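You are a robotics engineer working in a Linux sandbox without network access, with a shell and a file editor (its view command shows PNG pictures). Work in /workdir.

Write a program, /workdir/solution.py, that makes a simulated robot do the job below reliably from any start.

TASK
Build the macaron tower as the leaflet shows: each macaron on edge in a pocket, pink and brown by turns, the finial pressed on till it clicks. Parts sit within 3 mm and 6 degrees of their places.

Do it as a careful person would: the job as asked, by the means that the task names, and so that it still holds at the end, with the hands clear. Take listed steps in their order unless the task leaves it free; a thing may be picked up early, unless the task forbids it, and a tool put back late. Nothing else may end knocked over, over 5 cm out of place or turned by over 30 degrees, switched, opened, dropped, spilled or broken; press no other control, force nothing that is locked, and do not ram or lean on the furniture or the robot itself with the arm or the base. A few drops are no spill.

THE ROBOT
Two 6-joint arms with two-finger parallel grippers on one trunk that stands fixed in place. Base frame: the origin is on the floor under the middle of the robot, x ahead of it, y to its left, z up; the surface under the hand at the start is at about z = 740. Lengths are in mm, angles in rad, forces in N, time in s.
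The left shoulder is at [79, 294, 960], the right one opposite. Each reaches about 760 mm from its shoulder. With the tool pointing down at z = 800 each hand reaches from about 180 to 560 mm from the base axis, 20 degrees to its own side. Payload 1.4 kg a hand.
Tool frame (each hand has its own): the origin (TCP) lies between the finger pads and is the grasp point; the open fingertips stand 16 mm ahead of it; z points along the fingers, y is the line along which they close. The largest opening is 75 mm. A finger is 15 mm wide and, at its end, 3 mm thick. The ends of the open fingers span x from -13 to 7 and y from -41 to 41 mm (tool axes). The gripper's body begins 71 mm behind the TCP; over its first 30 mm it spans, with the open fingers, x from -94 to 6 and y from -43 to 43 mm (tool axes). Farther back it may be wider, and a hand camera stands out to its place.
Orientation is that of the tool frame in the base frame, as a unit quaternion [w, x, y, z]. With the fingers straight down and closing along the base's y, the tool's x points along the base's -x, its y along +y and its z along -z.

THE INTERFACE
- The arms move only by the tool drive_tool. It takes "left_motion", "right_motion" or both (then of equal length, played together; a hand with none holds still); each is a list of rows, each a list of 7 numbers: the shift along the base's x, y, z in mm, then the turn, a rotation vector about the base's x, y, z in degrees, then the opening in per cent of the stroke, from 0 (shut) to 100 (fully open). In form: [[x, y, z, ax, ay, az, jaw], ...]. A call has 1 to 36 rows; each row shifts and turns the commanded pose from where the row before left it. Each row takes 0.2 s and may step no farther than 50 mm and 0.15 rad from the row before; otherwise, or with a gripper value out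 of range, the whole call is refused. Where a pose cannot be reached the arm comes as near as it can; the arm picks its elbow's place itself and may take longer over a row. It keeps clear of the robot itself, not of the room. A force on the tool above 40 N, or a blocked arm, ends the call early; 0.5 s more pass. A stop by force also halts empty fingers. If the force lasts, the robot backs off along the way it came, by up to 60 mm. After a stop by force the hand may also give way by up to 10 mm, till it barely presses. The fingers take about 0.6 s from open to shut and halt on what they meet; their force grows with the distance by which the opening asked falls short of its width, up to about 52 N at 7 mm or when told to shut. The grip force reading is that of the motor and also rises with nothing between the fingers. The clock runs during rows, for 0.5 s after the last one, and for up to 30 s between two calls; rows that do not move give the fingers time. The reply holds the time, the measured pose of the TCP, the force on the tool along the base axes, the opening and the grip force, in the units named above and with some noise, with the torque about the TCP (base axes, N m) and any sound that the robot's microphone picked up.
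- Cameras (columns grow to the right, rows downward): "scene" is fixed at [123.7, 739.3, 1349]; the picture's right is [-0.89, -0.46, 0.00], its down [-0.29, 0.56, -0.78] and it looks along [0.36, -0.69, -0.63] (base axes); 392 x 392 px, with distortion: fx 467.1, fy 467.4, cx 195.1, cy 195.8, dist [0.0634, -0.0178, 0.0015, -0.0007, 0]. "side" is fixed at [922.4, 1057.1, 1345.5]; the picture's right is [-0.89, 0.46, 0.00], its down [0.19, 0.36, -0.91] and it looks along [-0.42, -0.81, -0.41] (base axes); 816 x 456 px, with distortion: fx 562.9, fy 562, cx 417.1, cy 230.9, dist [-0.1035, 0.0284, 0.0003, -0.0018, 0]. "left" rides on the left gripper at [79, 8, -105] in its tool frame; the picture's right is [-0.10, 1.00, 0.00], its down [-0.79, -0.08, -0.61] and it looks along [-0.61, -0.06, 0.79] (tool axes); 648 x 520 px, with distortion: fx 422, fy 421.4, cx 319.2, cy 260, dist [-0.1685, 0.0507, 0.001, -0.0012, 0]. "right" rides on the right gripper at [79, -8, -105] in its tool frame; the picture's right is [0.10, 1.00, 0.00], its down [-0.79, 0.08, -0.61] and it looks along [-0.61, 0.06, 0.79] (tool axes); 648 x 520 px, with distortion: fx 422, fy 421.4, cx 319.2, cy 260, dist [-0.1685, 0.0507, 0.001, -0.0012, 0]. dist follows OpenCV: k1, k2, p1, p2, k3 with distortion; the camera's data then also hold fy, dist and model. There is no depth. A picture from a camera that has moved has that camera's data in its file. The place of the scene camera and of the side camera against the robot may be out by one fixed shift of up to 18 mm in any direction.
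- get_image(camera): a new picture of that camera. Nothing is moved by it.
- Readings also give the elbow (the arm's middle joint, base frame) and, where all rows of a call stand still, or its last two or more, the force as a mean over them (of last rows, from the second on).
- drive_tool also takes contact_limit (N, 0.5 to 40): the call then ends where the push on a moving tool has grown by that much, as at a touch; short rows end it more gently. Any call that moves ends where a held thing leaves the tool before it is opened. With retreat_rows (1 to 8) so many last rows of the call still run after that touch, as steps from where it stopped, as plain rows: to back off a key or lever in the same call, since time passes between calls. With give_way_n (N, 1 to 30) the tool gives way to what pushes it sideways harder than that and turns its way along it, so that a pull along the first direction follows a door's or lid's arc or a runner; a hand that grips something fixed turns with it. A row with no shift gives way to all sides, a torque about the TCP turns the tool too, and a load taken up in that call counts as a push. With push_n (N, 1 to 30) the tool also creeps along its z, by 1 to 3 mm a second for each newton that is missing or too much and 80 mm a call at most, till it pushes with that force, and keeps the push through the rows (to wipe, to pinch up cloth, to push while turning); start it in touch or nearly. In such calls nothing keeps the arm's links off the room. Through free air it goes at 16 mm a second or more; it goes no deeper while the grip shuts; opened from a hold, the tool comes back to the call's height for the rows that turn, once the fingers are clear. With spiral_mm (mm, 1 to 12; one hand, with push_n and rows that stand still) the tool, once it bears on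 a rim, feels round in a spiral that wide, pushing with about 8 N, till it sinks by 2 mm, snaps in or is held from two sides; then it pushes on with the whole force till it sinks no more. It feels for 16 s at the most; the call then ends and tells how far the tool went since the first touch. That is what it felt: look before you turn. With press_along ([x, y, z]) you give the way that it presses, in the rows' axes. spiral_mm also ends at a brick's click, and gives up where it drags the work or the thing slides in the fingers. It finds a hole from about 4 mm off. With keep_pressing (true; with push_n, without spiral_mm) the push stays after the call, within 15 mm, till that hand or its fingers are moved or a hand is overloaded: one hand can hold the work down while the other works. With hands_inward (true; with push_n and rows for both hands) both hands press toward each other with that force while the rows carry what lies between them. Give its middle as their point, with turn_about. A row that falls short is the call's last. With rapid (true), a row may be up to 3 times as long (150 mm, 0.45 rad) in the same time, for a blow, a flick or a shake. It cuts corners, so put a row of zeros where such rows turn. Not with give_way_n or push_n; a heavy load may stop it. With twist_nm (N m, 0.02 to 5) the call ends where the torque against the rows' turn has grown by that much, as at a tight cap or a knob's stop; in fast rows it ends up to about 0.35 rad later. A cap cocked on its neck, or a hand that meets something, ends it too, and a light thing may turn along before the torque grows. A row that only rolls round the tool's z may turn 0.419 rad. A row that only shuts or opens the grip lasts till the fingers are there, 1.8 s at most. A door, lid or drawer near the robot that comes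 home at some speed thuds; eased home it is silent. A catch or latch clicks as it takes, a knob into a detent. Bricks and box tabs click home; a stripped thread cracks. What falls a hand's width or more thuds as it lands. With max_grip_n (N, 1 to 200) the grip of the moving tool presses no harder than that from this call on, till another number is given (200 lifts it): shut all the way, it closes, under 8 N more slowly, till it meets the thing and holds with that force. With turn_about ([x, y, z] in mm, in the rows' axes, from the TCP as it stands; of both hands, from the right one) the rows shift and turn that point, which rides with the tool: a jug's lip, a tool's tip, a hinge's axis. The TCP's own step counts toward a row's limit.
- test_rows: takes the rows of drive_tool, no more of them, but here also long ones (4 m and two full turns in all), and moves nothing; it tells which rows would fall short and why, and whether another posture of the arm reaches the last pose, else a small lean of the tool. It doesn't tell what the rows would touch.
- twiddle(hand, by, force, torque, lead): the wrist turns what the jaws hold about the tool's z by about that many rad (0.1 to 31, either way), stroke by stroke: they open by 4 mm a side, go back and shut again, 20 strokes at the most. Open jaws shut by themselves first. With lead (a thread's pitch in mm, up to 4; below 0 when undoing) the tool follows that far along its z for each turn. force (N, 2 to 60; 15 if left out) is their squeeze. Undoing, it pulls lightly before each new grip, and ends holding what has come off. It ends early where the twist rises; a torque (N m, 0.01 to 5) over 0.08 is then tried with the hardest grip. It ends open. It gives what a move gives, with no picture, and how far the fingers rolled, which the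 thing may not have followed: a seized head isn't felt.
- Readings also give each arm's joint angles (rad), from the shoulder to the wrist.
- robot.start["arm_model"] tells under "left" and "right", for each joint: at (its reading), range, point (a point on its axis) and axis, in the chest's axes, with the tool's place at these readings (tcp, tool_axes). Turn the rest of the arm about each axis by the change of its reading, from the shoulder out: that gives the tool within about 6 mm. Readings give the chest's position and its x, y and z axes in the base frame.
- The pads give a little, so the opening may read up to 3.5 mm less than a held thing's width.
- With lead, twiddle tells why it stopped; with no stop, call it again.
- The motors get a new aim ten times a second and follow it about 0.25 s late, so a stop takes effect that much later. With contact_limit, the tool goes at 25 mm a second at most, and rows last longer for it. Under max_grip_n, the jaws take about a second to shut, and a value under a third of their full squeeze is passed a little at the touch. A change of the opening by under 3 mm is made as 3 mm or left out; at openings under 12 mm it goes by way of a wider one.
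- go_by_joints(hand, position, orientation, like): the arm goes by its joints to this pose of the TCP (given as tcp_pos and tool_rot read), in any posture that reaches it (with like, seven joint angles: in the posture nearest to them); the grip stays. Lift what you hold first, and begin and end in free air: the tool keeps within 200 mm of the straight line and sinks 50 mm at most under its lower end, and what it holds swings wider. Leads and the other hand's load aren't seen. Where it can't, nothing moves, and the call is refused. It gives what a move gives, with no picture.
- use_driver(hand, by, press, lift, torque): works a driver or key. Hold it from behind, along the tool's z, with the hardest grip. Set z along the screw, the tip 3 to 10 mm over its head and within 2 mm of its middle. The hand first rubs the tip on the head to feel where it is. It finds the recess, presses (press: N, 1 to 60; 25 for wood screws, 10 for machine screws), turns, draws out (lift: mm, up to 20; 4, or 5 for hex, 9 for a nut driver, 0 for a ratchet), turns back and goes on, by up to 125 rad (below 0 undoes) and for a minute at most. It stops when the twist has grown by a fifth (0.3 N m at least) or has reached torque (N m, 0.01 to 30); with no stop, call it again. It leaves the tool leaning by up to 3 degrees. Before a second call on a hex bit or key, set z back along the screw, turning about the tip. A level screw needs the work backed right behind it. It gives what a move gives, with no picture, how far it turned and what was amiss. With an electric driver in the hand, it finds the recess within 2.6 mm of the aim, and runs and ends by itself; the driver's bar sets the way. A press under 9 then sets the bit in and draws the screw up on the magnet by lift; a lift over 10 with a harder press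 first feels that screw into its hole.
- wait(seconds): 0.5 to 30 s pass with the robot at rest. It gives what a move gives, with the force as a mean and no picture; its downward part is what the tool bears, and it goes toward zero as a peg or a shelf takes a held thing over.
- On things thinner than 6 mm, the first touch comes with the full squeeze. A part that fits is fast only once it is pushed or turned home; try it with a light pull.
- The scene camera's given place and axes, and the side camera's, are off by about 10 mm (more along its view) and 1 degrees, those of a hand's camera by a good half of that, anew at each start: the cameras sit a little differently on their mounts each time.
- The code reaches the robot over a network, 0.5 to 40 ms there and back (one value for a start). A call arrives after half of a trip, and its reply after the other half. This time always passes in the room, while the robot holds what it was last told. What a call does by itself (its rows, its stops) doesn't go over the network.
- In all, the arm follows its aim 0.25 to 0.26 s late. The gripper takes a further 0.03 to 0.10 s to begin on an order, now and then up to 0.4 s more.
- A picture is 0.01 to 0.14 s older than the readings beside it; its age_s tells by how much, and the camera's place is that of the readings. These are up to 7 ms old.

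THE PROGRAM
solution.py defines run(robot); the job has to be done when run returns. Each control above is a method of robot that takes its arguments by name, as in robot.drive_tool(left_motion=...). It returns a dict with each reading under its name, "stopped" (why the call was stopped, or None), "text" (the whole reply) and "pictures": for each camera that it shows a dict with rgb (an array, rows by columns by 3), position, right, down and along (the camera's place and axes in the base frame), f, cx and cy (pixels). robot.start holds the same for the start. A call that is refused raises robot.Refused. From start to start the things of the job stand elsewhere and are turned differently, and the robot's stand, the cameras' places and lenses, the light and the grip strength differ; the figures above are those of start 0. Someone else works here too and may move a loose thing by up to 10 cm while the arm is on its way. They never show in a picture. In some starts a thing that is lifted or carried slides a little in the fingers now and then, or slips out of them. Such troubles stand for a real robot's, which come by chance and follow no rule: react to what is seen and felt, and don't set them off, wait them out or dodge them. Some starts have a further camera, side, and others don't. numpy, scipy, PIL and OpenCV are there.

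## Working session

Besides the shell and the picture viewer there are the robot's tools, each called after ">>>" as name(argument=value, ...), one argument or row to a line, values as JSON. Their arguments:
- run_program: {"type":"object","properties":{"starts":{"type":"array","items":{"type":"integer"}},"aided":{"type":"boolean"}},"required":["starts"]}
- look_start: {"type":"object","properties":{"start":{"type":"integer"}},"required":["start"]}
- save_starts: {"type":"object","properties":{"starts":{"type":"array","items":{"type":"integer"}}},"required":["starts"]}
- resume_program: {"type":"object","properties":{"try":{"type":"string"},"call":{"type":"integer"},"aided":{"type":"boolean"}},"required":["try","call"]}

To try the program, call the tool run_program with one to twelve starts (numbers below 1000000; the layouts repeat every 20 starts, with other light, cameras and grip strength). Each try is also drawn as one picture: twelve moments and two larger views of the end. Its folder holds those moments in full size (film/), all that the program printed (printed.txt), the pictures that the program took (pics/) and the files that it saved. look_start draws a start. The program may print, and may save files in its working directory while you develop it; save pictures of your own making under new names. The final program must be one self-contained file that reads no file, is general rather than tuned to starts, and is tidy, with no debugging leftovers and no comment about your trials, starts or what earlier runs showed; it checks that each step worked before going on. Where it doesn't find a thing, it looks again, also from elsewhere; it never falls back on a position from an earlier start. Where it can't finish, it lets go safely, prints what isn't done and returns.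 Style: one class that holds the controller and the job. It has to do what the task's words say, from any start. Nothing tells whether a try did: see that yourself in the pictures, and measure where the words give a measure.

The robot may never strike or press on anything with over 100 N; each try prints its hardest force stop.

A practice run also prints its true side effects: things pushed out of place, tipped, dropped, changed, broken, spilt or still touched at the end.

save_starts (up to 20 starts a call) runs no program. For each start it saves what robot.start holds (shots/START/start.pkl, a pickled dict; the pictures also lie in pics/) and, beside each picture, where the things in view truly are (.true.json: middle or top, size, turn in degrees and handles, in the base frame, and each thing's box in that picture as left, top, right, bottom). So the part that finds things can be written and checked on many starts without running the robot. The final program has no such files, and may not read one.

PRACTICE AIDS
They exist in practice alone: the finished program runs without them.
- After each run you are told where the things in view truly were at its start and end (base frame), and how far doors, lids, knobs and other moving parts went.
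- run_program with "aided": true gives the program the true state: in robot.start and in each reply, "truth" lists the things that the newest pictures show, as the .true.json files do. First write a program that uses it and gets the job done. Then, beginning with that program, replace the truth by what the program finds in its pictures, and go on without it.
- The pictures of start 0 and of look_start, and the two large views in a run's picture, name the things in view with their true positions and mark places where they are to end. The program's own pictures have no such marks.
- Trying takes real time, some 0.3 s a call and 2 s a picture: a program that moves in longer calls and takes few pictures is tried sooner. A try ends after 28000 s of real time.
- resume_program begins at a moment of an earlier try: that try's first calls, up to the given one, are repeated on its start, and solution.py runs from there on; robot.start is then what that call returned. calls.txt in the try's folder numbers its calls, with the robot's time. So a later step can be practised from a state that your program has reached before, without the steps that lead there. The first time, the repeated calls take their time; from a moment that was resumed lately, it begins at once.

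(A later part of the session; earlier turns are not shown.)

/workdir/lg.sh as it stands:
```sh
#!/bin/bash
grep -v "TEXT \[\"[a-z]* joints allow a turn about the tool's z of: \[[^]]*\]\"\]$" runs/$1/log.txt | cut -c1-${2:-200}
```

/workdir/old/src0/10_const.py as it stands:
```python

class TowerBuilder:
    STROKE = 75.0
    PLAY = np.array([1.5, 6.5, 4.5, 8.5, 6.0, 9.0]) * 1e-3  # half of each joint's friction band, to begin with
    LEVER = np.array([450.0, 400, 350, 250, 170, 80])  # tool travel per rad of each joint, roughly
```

```bash
cd /workdir && ./lg.sh 019_start13 190 | grep -A60 "^\[36[0-9]" | grep -v patch | head -50; echo; ./lg.sh 019_start14 190 | grep -A70 "^\[414" | grep -v "held" | head -48
```

```text
[362 p82 640s] took green macaron [ 1.68 -0.34  0.32 -0.14  0.04 -0.26] 21.20 5.70
[364 p83 646s] refit medium tier 161 1.00 [ 0.81 -0.75 -1.62 -0.01 -0.16  0.03]
[364 p83 646s] held green macaron 41 0.93 [ 0.09  0.16  0.7  -0.67 -0.75  0.  ] 21.20
[368 p84 650s] refit medium tier 142 0.99 [-0.98  0.72 -0.16 -0.07 -0.25  0.17]
[368 p84 650s] held green macaron 40 0.91 [ 0.   -0.06 -0.07  0.28  0.03  0.25] 21.20
[375 p85 656s] refit medium tier 161 1.00 [-0.65  0.37  1.38  0.11  0.25 -0.09]
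[375 p85 656s] refit green macaron 95 0.98 [ 1.04 -0.42  0.32  0.71 -1.16 -0.04]
[375 p85 656s] RESULT [ 0.7   0.51 -0.81] [ 0.69 -0.14]
[375 p85 656s] DONE medium [359.93 -91.14 824.47]
[375 p85 656s] WAY right small tier [ 632.33 -544.73  745.49] 11.84 22.00 [-0.38  1.17  0.86  0.43  1.62  0.13] [ 0.66 -0.    2.16  0.33  1.72  0.28] False False
[377 p86 670s] refit small tier 45 0.96 [-0.78  2.29 -1.52 -0.62  0.84 -0.68]
[382 p86 677s] took small tier [ 1.08 -0.89  0.36 -0.18 -0.15  0.05] 21.00 53.20
[384 p87 682s] refit medium tier 33 0.74 [-3.9  -1.48 -0.39  0.06  0.05 -0.18]
[384 p87 682s] held small tier 56 0.91 [-1.35  0.37  2.22 -1.17 -0.1  -0.46] 21.00
[389 p87 706s] TEXT ['the right tool went since the first touch: [4.4, 3.4, 1.2]']
[389 p87 706s] pressed [ 7.79  5.89 12.55  1.81 -4.15 -3.41] [-2.2, 0.0, 11.0] 21.00
[389 p87 706s] TROUBLE the small tier doesn't go onto the peg
[396 p87 719s] WAY right small tier [ 634.79 -543.61  746.08] 11.97 22.00 [-0.38  1.18  0.85  0.43  1.62  0.12] [ 0.67 -0.02  2.17  0.33  1.73  0.28] False False
[398 p88 728s] refit small tier 41 1.00 [-2.42 -2.54 -2.49  0.21  1.08 -0.96]
[403 p88 735s] took small tier [-0.32  0.14 -2.75  0.17  0.32 -0.06] 21.00 53.00
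[405 p89 740s] refit medium tier 49 0.77 [-0.56 -0.61  0.12  0.27  0.38 -0.74]
[405 p89 740s] held small tier 55 0.92 [ 0.47  0.    2.5  -1.48  0.26 -1.82] 20.80
[410 p89 764s] TEXT ['the right tool went since the first touch: [-3.1, -0.4, -0.8]']
[410 p89 764s] pressed [-4.97 -0.25 -0.97  0.94 -4.78 -1.45] [-1.8, -4.1, 6.6] 20.80
[413 p90 767s] refit small tier 47 0.80 [ 1.24 -0.93  1.32 -0.39  3.94  0.52]
[413 p90 767s] STACKED [ 0.74 -0.58  0.88] [ 0.55 -0.83] -0.93
[413 p90 767s] DONE stacks [356.3  -93.73 879.19]
[413 p90 767s] WAY right yellow macaron [ 405.7  -302.27  766.43] 0.23 22.00 [ 0.13  0.57  1.96  0.6   1.57 -1.33] [ 0.54  0.47  1.5   1.05  1.49 -0.41] False False
[415 p91 772s] refit yellow macaron 97 1.00 [-0.96  3.48  0.32  0.06 -0.05  0.32]
[420 p91 779s] took yellow macaron [ 0.06  2.14 -0.9   0.09 -0.06  0.07] 21.40 3.00
[422 p92 783s] refit small tier 41 0.85 [ 4.13  0.04  3.79  0.86 -0.31 -0.45]
[422 p92 783s] held yellow macaron 45 0.96 [-0.84  0.14  0.94  0.24 -0.7   0.06] 21.40
[426 p93 787s] refit small tier 36 0.90 [ 0.99 -1.45 -1.47  0.26  0.26 -0.9 ]
[426 p93 787s] held yellow macaron 44 0.96 [-0.08 -0.    0.12 -0.04 -0.25 -0.07] 21.40
[433 p94 793s] refit small tier 38 0.81 [-0.76  0.33  1.18  0.27 -0.1   0.24]
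[433 p94 793s] refit yellow macaron 99 1.00 [ 2.39  2.51 -2.16 -0.7  -1.37 -0.45]
[433 p94 793s] RESULT [-1.31  3.36  0.23] [-1.52  0.19]
[433 p94 793s] WAY right yellow macaron [ 401.19 -364.2   765.19] 0.23 22.00 [-0.3   0.59  1.93  0.63  1.56  1.38] [0.6  0.58 1.32 1.21 1.53 0.71] False False
[436 p95 803s] refit yellow macaron 95 1.00 [-0.93 -4.72  1.5   0.05 -0.47 -0.58]
[441 p95 809s] took yellow macaron [ 0.35  0.4  -1.01  0.04  0.13 -0.07] 21.20 4.30
[443 p96 815s] refit small tier 61 1.00 [-0.83  2.88  1.12 -0.04 -0.99  0.8 ]
[443 p96 815s] held yellow macaron 40 0.98 [-0.58  0.14  0.74 -0.41  1.19  0.14] 21.20
[447 p97 819s] refit small tier 52 1.00 [-0.34  0.29  0.58  0.49 -0.84  0.31]
[447 p97 819s] held yellow macaron 45 1.00 [ 0.17 -0.   -0.27 -0.17 -0.82 -0.16] 21.20
[454 p98 825s] refit small tier 58 0.97 [-0.2  -0.95 -0.31 -0.51  0.09 -0.19]
[454 p98 825s] refit yellow macaron 97 1.00 [ 0.9   0.44 -5.57 -1.48 -0.21  1.05]
[454 p98 825s] RESULT [-4.91 -0.23  0.4 ] [1.58 1.21]
[454 p98 825s] WAY right yellow macaron [ 397.47 -430.41  764.25] 0.25 22.00 [-0.47  0.66  1.81  0.68  1.56  1.21] [ 0.76  0.24  1.81  1.04  1.58 -1.24] False False
[456 p99 830s] refit yellow macaron 96 1.00 [-1.03 -4.66  2.21 -0.03 -0.12 -0.5 ]
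[461 p99 837s] took yellow macaron [-0.05  0.34 -0.24 -0.01 -0.01  0.05] 21.20 5.20

[416 p92 708s] patch yellow 282 [ 321.14 -246.91  767.09] [ 1.   -0.02 -0.01] 96.00 0.92
[416 p92 708s] patch yellow 285 [ 318.53 -310.91  767.15] [-1.    0.04  0.01] 104.00 0.92
[416 p92 708s] patch gold 320 [ 421.62 -245.43  762.  ] [-0.06 -0.1   0.99] 20.19 1.00
[416 p92 708s] patch gold 321 [ 372.63 -393.03  747.15] [0.43 0.9  0.04] 121.36 0.94
[416 p92 708s] patch pink 345 [325.76 -90.42 789.09] [0.16 0.99 0.02] 73.54 None
[416 p92 708s] patch brown 358 [275.2  -60.14 791.21] [ 0.84  0.54 -0.05] 65.31 None
[416 p92 708s] patch brown 373 [377.18 -81.28 792.92] [-0.61  0.79 -0.02] 32.99 None
[416 p92 708s] patch green 409 [326.   -70.38 845.05] [0.19 0.98 0.06] 77.31 None
[416 p92 708s] patch green 449 [378.11 -50.45 844.62] [-0.86  0.48  0.17] 55.00 None
[418 p93 718s] patch yellow 274 [ 317.77 -308.12  767.08] [ 1.   -0.04  0.01] 106.00 0.90
[418 p93 718s] patch yellow 286 [ 319.96 -243.99  766.39] [ 1.   -0.02  0.01] 97.00 0.92
[418 p93 718s] patch yellow 298 [ 425.48 -234.38  753.65] [0.02 0.04 1.  ] 101.00 1.00
[418 p93 718s] patch yellow 490 [605.08 -27.27 765.92] [ 1.    0.03 -0.07] 75.61 None
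[418 p93 718s] patch gold 490 [615.81 -10.98 754.97] [-0.87 -0.49 -0.05] 67.28 None
[418 p93 718s] WAY right yellow macaron [ 319.96 -243.99  766.39] 0.49 22.00 [ 0.38  0.35  2.3   0.41  1.59 -1.16] [0.65 0.56 1.4  1.06 1.46 1.84] False False
[420 p94 723s] refit yellow macaron 97 1.00 [-0.65  0.92  1.03 -0.05  0.28  0.04]
[425 p94 730s] took yellow macaron [ 1.78  0.07 -0.51  0.09 -0.32  0.28] 21.10 5.60
[427 p95 737s] refit small tier 44 0.92 [ 0.28 -1.69  4.33 -0.19 -0.06 -0.89]
[431 p96 741s] refit small tier 37 0.90 [ 1.48 -0.96 -0.5  -0.7   0.53  0.49]
[438 p97 747s] refit small tier 44 0.92 [-1.06  0.43  0.14  0.15  0.09 -0.04]
[438 p97 747s] refit yellow macaron 98 1.00 [ 2.26 -4.12 -3.85  2.21 -0.53  0.53]
[438 p97 747s] RESULT [-2.82 -3.87  0.61] [ 1.11 -0.03]
[438 p97 747s] WAY right yellow macaron [ 317.77 -308.12  767.08] 0.22 22.00 [ 0.15  0.3   2.37  0.38  1.59 -1.37] [0.91 0.54 1.37 1.02 1.58 0.02] False False
[440 p98 755s] refit yellow macaron 97 1.00 [-0.54 -3.01  1.4   0.01  0.13 -0.53]
[445 p98 761s] took yellow macaron [ 1.62  0.62 -0.15  0.02 -0.11  0.56] 21.10 6.50
[447 p99 767s] refit small tier 63 1.00 [-2.99  0.08  1.55  0.66  0.24 -1.41]
[451 p100 770s] refit small tier 58 1.00 [ 0.19 -0.22 -0.73  0.48  0.26  0.2 ]
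[458 p101 776s] refit small tier 56 0.97 [-0.24  0.6   0.58  0.47  0.78  0.62]
[458 p101 776s] refit yellow macaron 98 1.00 [ 2.35  3.01 -4.64 -2.23 -0.42 -0.03]
[458 p101 776s] RESULT [-4.18 -3.13 -0.28] [-2.08  0.42]
[458 p101 776s] TROUBLE the yellow macaron doesn't stand in its pocket
[458 p101 776s] WAY right yellow macaron [ 425.48 -234.38  753.65] 12.24 41.00 [-0.03  0.55  2.17  0.03  0.89 -1.08] [ 0.39  0.99  1.59  0.87  2.3  -1.  ] False False
[460 p102 789s] refit yellow macaron 101 0.92 [-1.35 -4.79 -0.27  1.06 -0.44 -0.47]
[465 p102 795s] took yellow macaron [0.19 0.3  0.27 0.21 0.01 0.11] 40.90 4.70
[475 p104 808s] refit yellow macaron 12 0.13 [ 0.16 -3.51  2.1   3.28 -0.69  1.3 ]
[477 p105 814s] patch gold 286 [ 371.54 -393.34  747.34] [0.43 0.9  0.07] 114.38 0.95
[477 p105 814s] patch yellow 292 [ 418.04 -360.18  754.33] [ 0.03 -0.03  1.  ] 78.14 1.00
[477 p105 814s] patch yellow 498 [607.31 -36.99 767.48] [ 1.    0.08 -0.05] 59.65 None
[477 p105 814s] patch gold 498 [613.94 -32.59 765.24] [ 0.08 -0.05  1.  ] 58.06 None
[477 p105 814s] WAY right yellow macaron [ 418.04 -360.18  754.33] 11.99 41.00 [ 0.01  0.44  2.44 -0.42  2.06  0.63] [ 0.45  1.04  1.47  0.92  2.3  -1.02] False False
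[479 p106 825s] refit yellow macaron 108 1.00 [-3.4   0.71  1.69 -0.65  1.36 -0.09]
[484 p106 832s] took yellow macaron [ 0.87 -0.36  0.41 -0.14 -0.06 -0.13] 40.70 5.10
[495 p108 848s] refit yellow macaron 15 0.17 [ 0.91  2.46 -0.7  -1.26 -0.35 -2.64]
[497 p109 853s] patch yellow 292 [ 367.05 -391.15  763.26] [-0.87  0.46 -0.17] 37.26 0.85
[497 p109 853s] patch gold 292 [ 370.52 -392.96  748.  ] [0.45 0.89 0.03] 129.00 0.97
[497 p109 853s] patch yellow 296 [ 447.03 -321.52  753.04] [ 0.06 -0.01  1.  ] 76.31 1.00
[497 p109 853s] WAY right yellow macaron [ 447.03 -321.52  753.04] 11.94 41.00 [-0.01  0.47  2.43 -0.56  1.69  0.15] [ 0.53  1.05  1.46  0.93  2.3  -1.02] False False
[499 p110 865s] refit yellow macaron 103 0.95 [-4.17 -2.04  2.02 -0.54  0.37  1.67]
```

```bash
cd /workdir && ls && wc -l src/*
```

```text
an5.py
an6.py
core.py
dbg.py
dev.py
e5.py
e6.py
e7.py
ed.py
fit2.py
fit4.py
go.sh
kin.py
lay.py
lg.sh
lib0.py
m.py
mk.sh
off.py
old
pics
pl.py
replay.py
runs
shots
sm.sh
solution.py
src
start0
t1.py
t10.py
t11.py
t12.py
t13.py
t14.py
t15.py
t16.py
t17.py
t18.py
t19.py
t2.py
t20.py
t21.py
t22.py
t23.py
t24.py
t3.py
t4.py
t5.py
t6.py
t7.py
t8.py
t9.py
v
vis0.py
  137 src/00_head.py
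   42 src/10_const.py
   92 src/20_arm.py
  118 src/30_move.py
  263 src/40_see.py
   36 src/45_outline.py
  182 src/50_find.py
  112 src/60_calib.py
  101 src/70_plan.py
   93 src/75_handle.py
  137 src/80_job.py
 1313 total
```

```bash
cd /workdir && cat src/00_head.py src/10_const.py src/20_arm.py
```

```text
"""Builds the macaron tower of the leaflet with two soft arms and their hand cameras.

Lengths are in mm, angles in rad and poses are 4 x 4 matrices. Every part is a body of
revolution about its own z axis. The joint readings only bring a hand near its work: each
grasp and each placing is steered by fitting the known shapes to that hand's pictures.
"""
import itertools
from copy import copy
from types import SimpleNamespace

import cv2
import numpy as np
from numpy.linalg import inv, norm
from scipy.optimize import least_squares

X, Y, Z = np.eye(3)
DEG = np.pi / 180


def record(**fields):
    """A bundle of fields that equals only itself."""
    return SimpleNamespace(identity=object(), **fields)


def frame(turn=(0, 0, 0), place=(0, 0, 0)):
    """A pose from a rotation vector (or matrix) and a position."""
    pose = np.eye(4)
    turn = np.asarray(turn, float)
    pose[:3, :3] = turn if turn.ndim == 2 else cv2.Rodrigues(turn)[0]
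    pose[:3, 3] = place
    return pose


def shift(*place):
    return frame(place=np.ravel(place))


def gap(a, b):
    """Shift and turn, along the outer axes, that lead from pose a to pose b."""
    return np.r_[b[:3, 3] - a[:3, 3], cv2.Rodrigues(b[:3, :3] @ a[:3, :3].T)[0].ravel()]


def moved(pose, step):
    """The pose after such a shift and turn."""
    return frame(frame(step[3:])[:3, :3] @ pose[:3, :3], pose[:3, 3] + step[:3])


def apply(pose, points):
    return np.asarray(points, float) @ pose[:3, :3].T + pose[:3, 3]


def unit(v):
    return v / (norm(v, axis=-1, keepdims=True) + 1e-12)


def heading(v):
    return np.arctan2(v[1], v[0])


def wrap(angle, period=2 * np.pi):
    return (angle + period / 2) % period - period / 2


def pointing(place, yaw=0.0, lean=0.0, roll=0.0):
    """Tool pose with the fingers down and tipped by lean toward yaw; unrolled, its camera trails behind."""
    return shift(place) @ frame(yaw * Z) @ frame((np.pi - lean) * Y) @ frame(-roll * Z)


def lying(place, yaw):
    """Pose of a body whose axis is level and points along yaw."""
    return shift(place) @ frame(yaw * Z) @ frame(np.pi / 2 * Y)


def levelled(pose):
    """The same body, spun about its axis so that its y axis is level."""
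    return pose @ frame(np.arctan2(-pose[2, 1], -pose[2, 0]) * Z)


def spins(notch):
    """All turns about z by multiples of this angle."""
    return np.array([frame(a * Z) for a in np.arange(0, 2 * np.pi - 0.01, notch)])


def spun_like(pose, like, notch):
    """The upright pose, spun by the multiple of notch that brings it nearest to like."""
    turn = heading(like[:, 0]) - heading(pose[:, 0])
    return pose @ frame((turn - wrap(turn, notch)) * Z)


def aligned(pose, goal):
    """The body at the goal's place and along the goal's axis, either way round, turned as little as can be."""
    axis = goal[:3, 2] * np.sign(goal[:3, 2] @ pose[:3, 2])
    normal = np.cross(pose[:3, 2], axis)
    return moved(pose, np.r_[goal[:3, 3] - pose[:3, 3], unit(normal) * np.arctan2(norm(normal), pose[:3, 2] @ axis)])


def blur(image, sigma):
    return cv2.GaussianBlur(image, (0, 0), sigma)


def sample(image, pixels):
    """Image values between the pixels."""
    at = np.clip(pixels, -9, 9999).astype(np.float32).reshape(-1, pixels.shape[-2], 2)
    values = cv2.remap(image, at, None, cv2.INTER_LINEAR, borderMode=cv2.BORDER_REPLICATE)
    return values.reshape(pixels.shape[:-1] + image.shape[2:])


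def solid(*profile):
    """A convex body of revolution from its (radius, height) corners, listed upward."""
    corners = np.array([(0, profile[0][1]), *profile, (0, profile[-1][1])], float)
    sides = np.diff(corners, axis=0)
    normals = unit(sides @ [[0, -1], [1, 0]])
    ring = np.exp(2j * np.pi * np.arange(48) / 48)
    skin = np.array([(r * at.real, r * at.imag, z) for r, z in profile for at in ring])
    return record(normals=normals, offsets=(normals * corners[:-1]).sum(1), skin=skin,
                           size=norm(corners, axis=1).max())


def post(radius, low, high):
    return solid((radius, low), (radius, high))


def ball(radius, height):
    return solid(*[(radius * np.cos(a), height + radius * np.sin(a)) for a in np.linspace(-1.45, 1.45, 13)])


def fixture(name, place, *bodies):
    """Something that is only in the way."""
    return record(name=name, colour=None, pose=shift(place), parts=bodies, solids=bodies)


def barrier(name, edge, toward, *profiles):
    """A straight obstacle, as the side of a huge round one; each profile lists (overhang, height) corners."""
    huge = 1e6
    return fixture(name, edge - huge * toward, *[solid(*[(huge + out, z) for out, z in corners]) for corners in profiles])


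class TowerBuilder:
    STROKE, HOVER = 75.0, 42.0  # the widest opening; how far over its work a hand arrives
    LEVER = np.array([450.0, 320, 210, 150, 255, 256])  # how much a rad of each joint counts as travel

    EASE, NOTCH = 3.0, 7.5 * DEG  # how far each finger backs off to let go; the step between the grasps that are tried

    # The tiers, measured from the top of their plates. Pockets lie on a ring, the first one along x. Turned by
    # any multiple of its notch, a tier has a pocket in line with a pink one and one of each tier between.
    TIERS = {"large tier": dict(pockets=8, ring=76.0, rim=98.0, base=26.0, notch=360 * DEG, colours=("pink", "brown")),
             "medium tier": dict(pockets=6, ring=56.0, rim=77.0, base=4.0, notch=30 * DEG, colours=("green",)),
             "small tier": dict(pockets=3, ring=38.0, rim=59.0, base=4.0, notch=60 * DEG, colours=("yellow",))}
    POCKET, WALL, WALL_TOP = (12.2, 19.4), 2.5, 9.0  # inner half sizes along and across the ring's radius
    COLUMN, COLUMN_TOP, PEG_TOP = 11.0, 51.0, 65.0
    RADIUS, THICK, TRAY_FLOOR = 20.5, 22.0, 4.0  # of a macaron, and where it stands in its tray
    KNOB, FINIAL = 12.0, 39.0  # the radius and the length of the finial
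    SPACING = 1.2  # between the points at which an outline is looked for
    COUNTS = {"pink": 4, "brown": 4, "green": 6, "yellow": 3, "gold": 1}
    HUES = {"pink": 16 * DEG, "brown": 41 * DEG, "gold": 70 * DEG, "yellow": 78 * DEG, "green": 112 * DEG}

    # A finger's cross sections: tool z, x of its far edge, thickness. Its near side is flat.
    FINGER = np.array([(16, -3.5, 1.0), (-16.8, -29.2, 6.7), (-45, -51.3, 18.2), (-60, -80, 22.5)])
    FINGER_SIDE = 6.0

    def __init__(self, robot):
        self.robot = robot
        self.reply = robot.start
        self.random = np.random.default_rng(0)
        self.table = 740.0
        self.left, self.right = self.arms = [self.make_arm(hand) for hand in ("left", "right")]
        self.tiers = [self.make_tier(name) for name in self.TIERS]
        self.parts, self.tower, self.trays, self.missing, self.sightings = [], [], [], [], []
        chest = robot.start["chest position"][2]
        self.trunk = [barrier("crossbar", 160 * X, X, [(0, chest - 157), (0, chest - 87)])]
        self.trunk += [fixture("shoulder", arm.base, post(48, -46, 90)) for arm in self.arms]
        self.room, self.area = [], None

    @property
    def things(self):
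        """All that is known to stand around."""
        known = self.tiers + self.parts + self.trays + self.trunk + self.room
        return [thing for thing in known if thing.pose is not None and thing not in (self.left.held, self.right.held)]

    # ---------------------------------------------------------------- arm model

    def make_arm(self, hand):
        """The arm's chain, laid out at the posture where its forearm and tool point straight ahead."""
        start = self.robot.start
        model, used = start["arm_model"][hand], [0, 1, 3, 4, 5, 6]
        chest = np.array(start["chest position"])
        at, axes = np.array(model["at"])[used], unit(np.array(model["axis"])[used])
        points = np.array(model["point"])[used] + chest
        zero = np.array([0, 0, np.pi / 2, 0, np.pi / 2, 0])
        turned, pivots, signs = np.eye(4), [], []
        for point, axis, angle, along in zip(points, axes, zero - at, (Z, Y, Y, Y, Z, X)):
            pivots.append(apply(turned, point))
            signs.append(np.sign(turned[:3, :3] @ axis @ along))
            turned = turned @ shift(point) @ frame(axis * angle) @ shift(-point)
        pivots.append(apply(turned, np.array(model["tcp"]) + chest))
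        pivots[4] = pivots[5] = np.array([pivots[4][0], pivots[4][1], pivots[5][2]])
        arm = record(name=hand, side=1 if hand == "left" else -1, base=pivots[0], zero=zero,
                              links=np.diff(pivots, axis=0) * [1, 0, 1], signs=np.array(signs),
                              limits=np.array(model["range"])[used], errors=np.zeros(16), parked=False, held=None, grasp=None, origin=None,
                              jaw=self.STROKE, width=start[hand + "_width"])
        arm.q = self.solve(arm, self.read_pose(arm, start))
        arm.mount = inv(self.read_pose(arm, start)) @ self.camera_pose(start["pictures"][hand])
        arm.eye, arm.optics = arm.mount.copy(), self.optics(start["pictures"][hand])
        return arm

    @staticmethod
    def read_pose(arm, reply):
        w, *v = reply[arm.name + "_tool_rot"]
        return frame(2 * np.arctan2(norm(v), w) * unit(np.array(v)), reply[arm.name + "_tcp_pos"])

    @staticmethod
    def camera_pose(picture):
        u, _, v = np.linalg.svd(np.array([picture["right"], picture["down"], picture["along"]]).T)
        return frame(u @ v, picture["position"])

    @staticmethod
    def chain(arm, q):
        """Tool pose, joint axes and joint places of the ideal arm at the joint angles q."""
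        turn, place, axes, places = np.eye(3), arm.base, [], []
        for axis, sign, angle, link in zip((Z, Y, Y, Y, Z, X), arm.signs, q - arm.zero, arm.links):
            axes.append(turn @ axis * sign)
            places.append(place)
            turn = turn @ cv2.Rodrigues(axis * sign * angle)[0]
            place = place + turn @ link
        return frame(turn @ np.array([[0, 0, 1], [0, 1, 0], [-1, 0, 0]]), place), np.array(axes), np.array(places)

    @staticmethod
    def solve(arm, tool):
        """Joint angles of the ideal arm for a tool pose; beyond its reach the elbow is straight."""
        turn = tool[:3, :3] @ np.array([[0, 0, -1], [0, 1, 0], [1, 0, 0]])
        wrist = tool[:3, 3] - turn @ arm.links[5] - arm.base
        yaw = heading(wrist)
        c, s = np.cos(yaw), np.sin(yaw)
        rest = np.array([[c, s, 0], [-s, c, 0], [0, 0, 1]]) @ turn
        pitch = np.arctan2(-rest[2, 0], rest[0, 0])
        offset, upper, fore, last = arm.links[:4, 0] - 1j * arm.links[:4, 2]
        span = np.hypot(*wrist[:2]) - 1j * wrist[2] - offset - last * np.exp(1j * pitch)
        bend = (abs(span) ** 2 - abs(upper) ** 2 - abs(fore) ** 2) / (2 * abs(upper) * abs(fore))
        elbow = np.arccos(min(max(bend, -1), 1)) - np.angle(fore / upper)
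        shoulder = np.angle(span) - np.angle(upper + fore * np.exp(1j * elbow))
        angles = [yaw, wrap(shoulder), elbow, wrap(pitch - shoulder - elbow), np.arcsin(min(max(rest[1, 0], -1), 1)),
                  np.arctan2(-rest[1, 2], rest[1, 1])]
        return arm.zero + arm.signs * angles

    @staticmethod
    def slack(arm, q):
        """How far the joints are from their limits, and the elbow from being straight."""
        return min((q - arm.limits[:, 0]).min(), (arm.limits[:, 1] - q).min(), (q[2] - 0.55) / 2)

    def weight_torques(self, arm, q):
        """Roughly what gravity asks of the four joints that sag, in N m, beyond a middling posture."""
        tool, axes, places = self.chain(arm, q)
        masses = np.array([1.3, 1.0, 0.5, 0.9])
        middles = np.array([places[1:3].mean(0), places[2:4].mean(0), places[4], apply(tool, (-35, 0, -100))])
        levers = [masses[first:] @ (middles[first:] - places[joint]) for first, joint in ((0, 1), (1, 2), (2, 3), (3, 4))]
        return np.array([axis[1] * lever[0] - axis[0] * lever[1] for axis, lever in zip(axes[1:], levers)]) / 102 - [8.5, 4.5, 0, 0]

    def misreading(self, arm, q, errors):
        """True minus read joint angles: an offset for each joint, and the sag under gravity."""
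        return errors[:6] + np.r_[0, errors[6:10] * self.weight_torques(arm, q), 0]

    def hand_at(self, arm, q=None, errors=None):
        """Where the fingers truly are at these readings."""
        q, errors = arm.q if q is None else q, arm.errors if errors is None else errors
        return self.chain(arm, q + self.misreading(arm, q, errors))[0] @ frame(errors[13:], errors[10:13])

    def readings_for(self, arm, hand):
        """The readings at which the fingers truly are at this pose."""
        true = self.solve(arm, hand @ inv(frame(arm.errors[13:], arm.errors[10:13])))
        return true - self.misreading(arm, true - arm.errors[:6], arm.errors)
```

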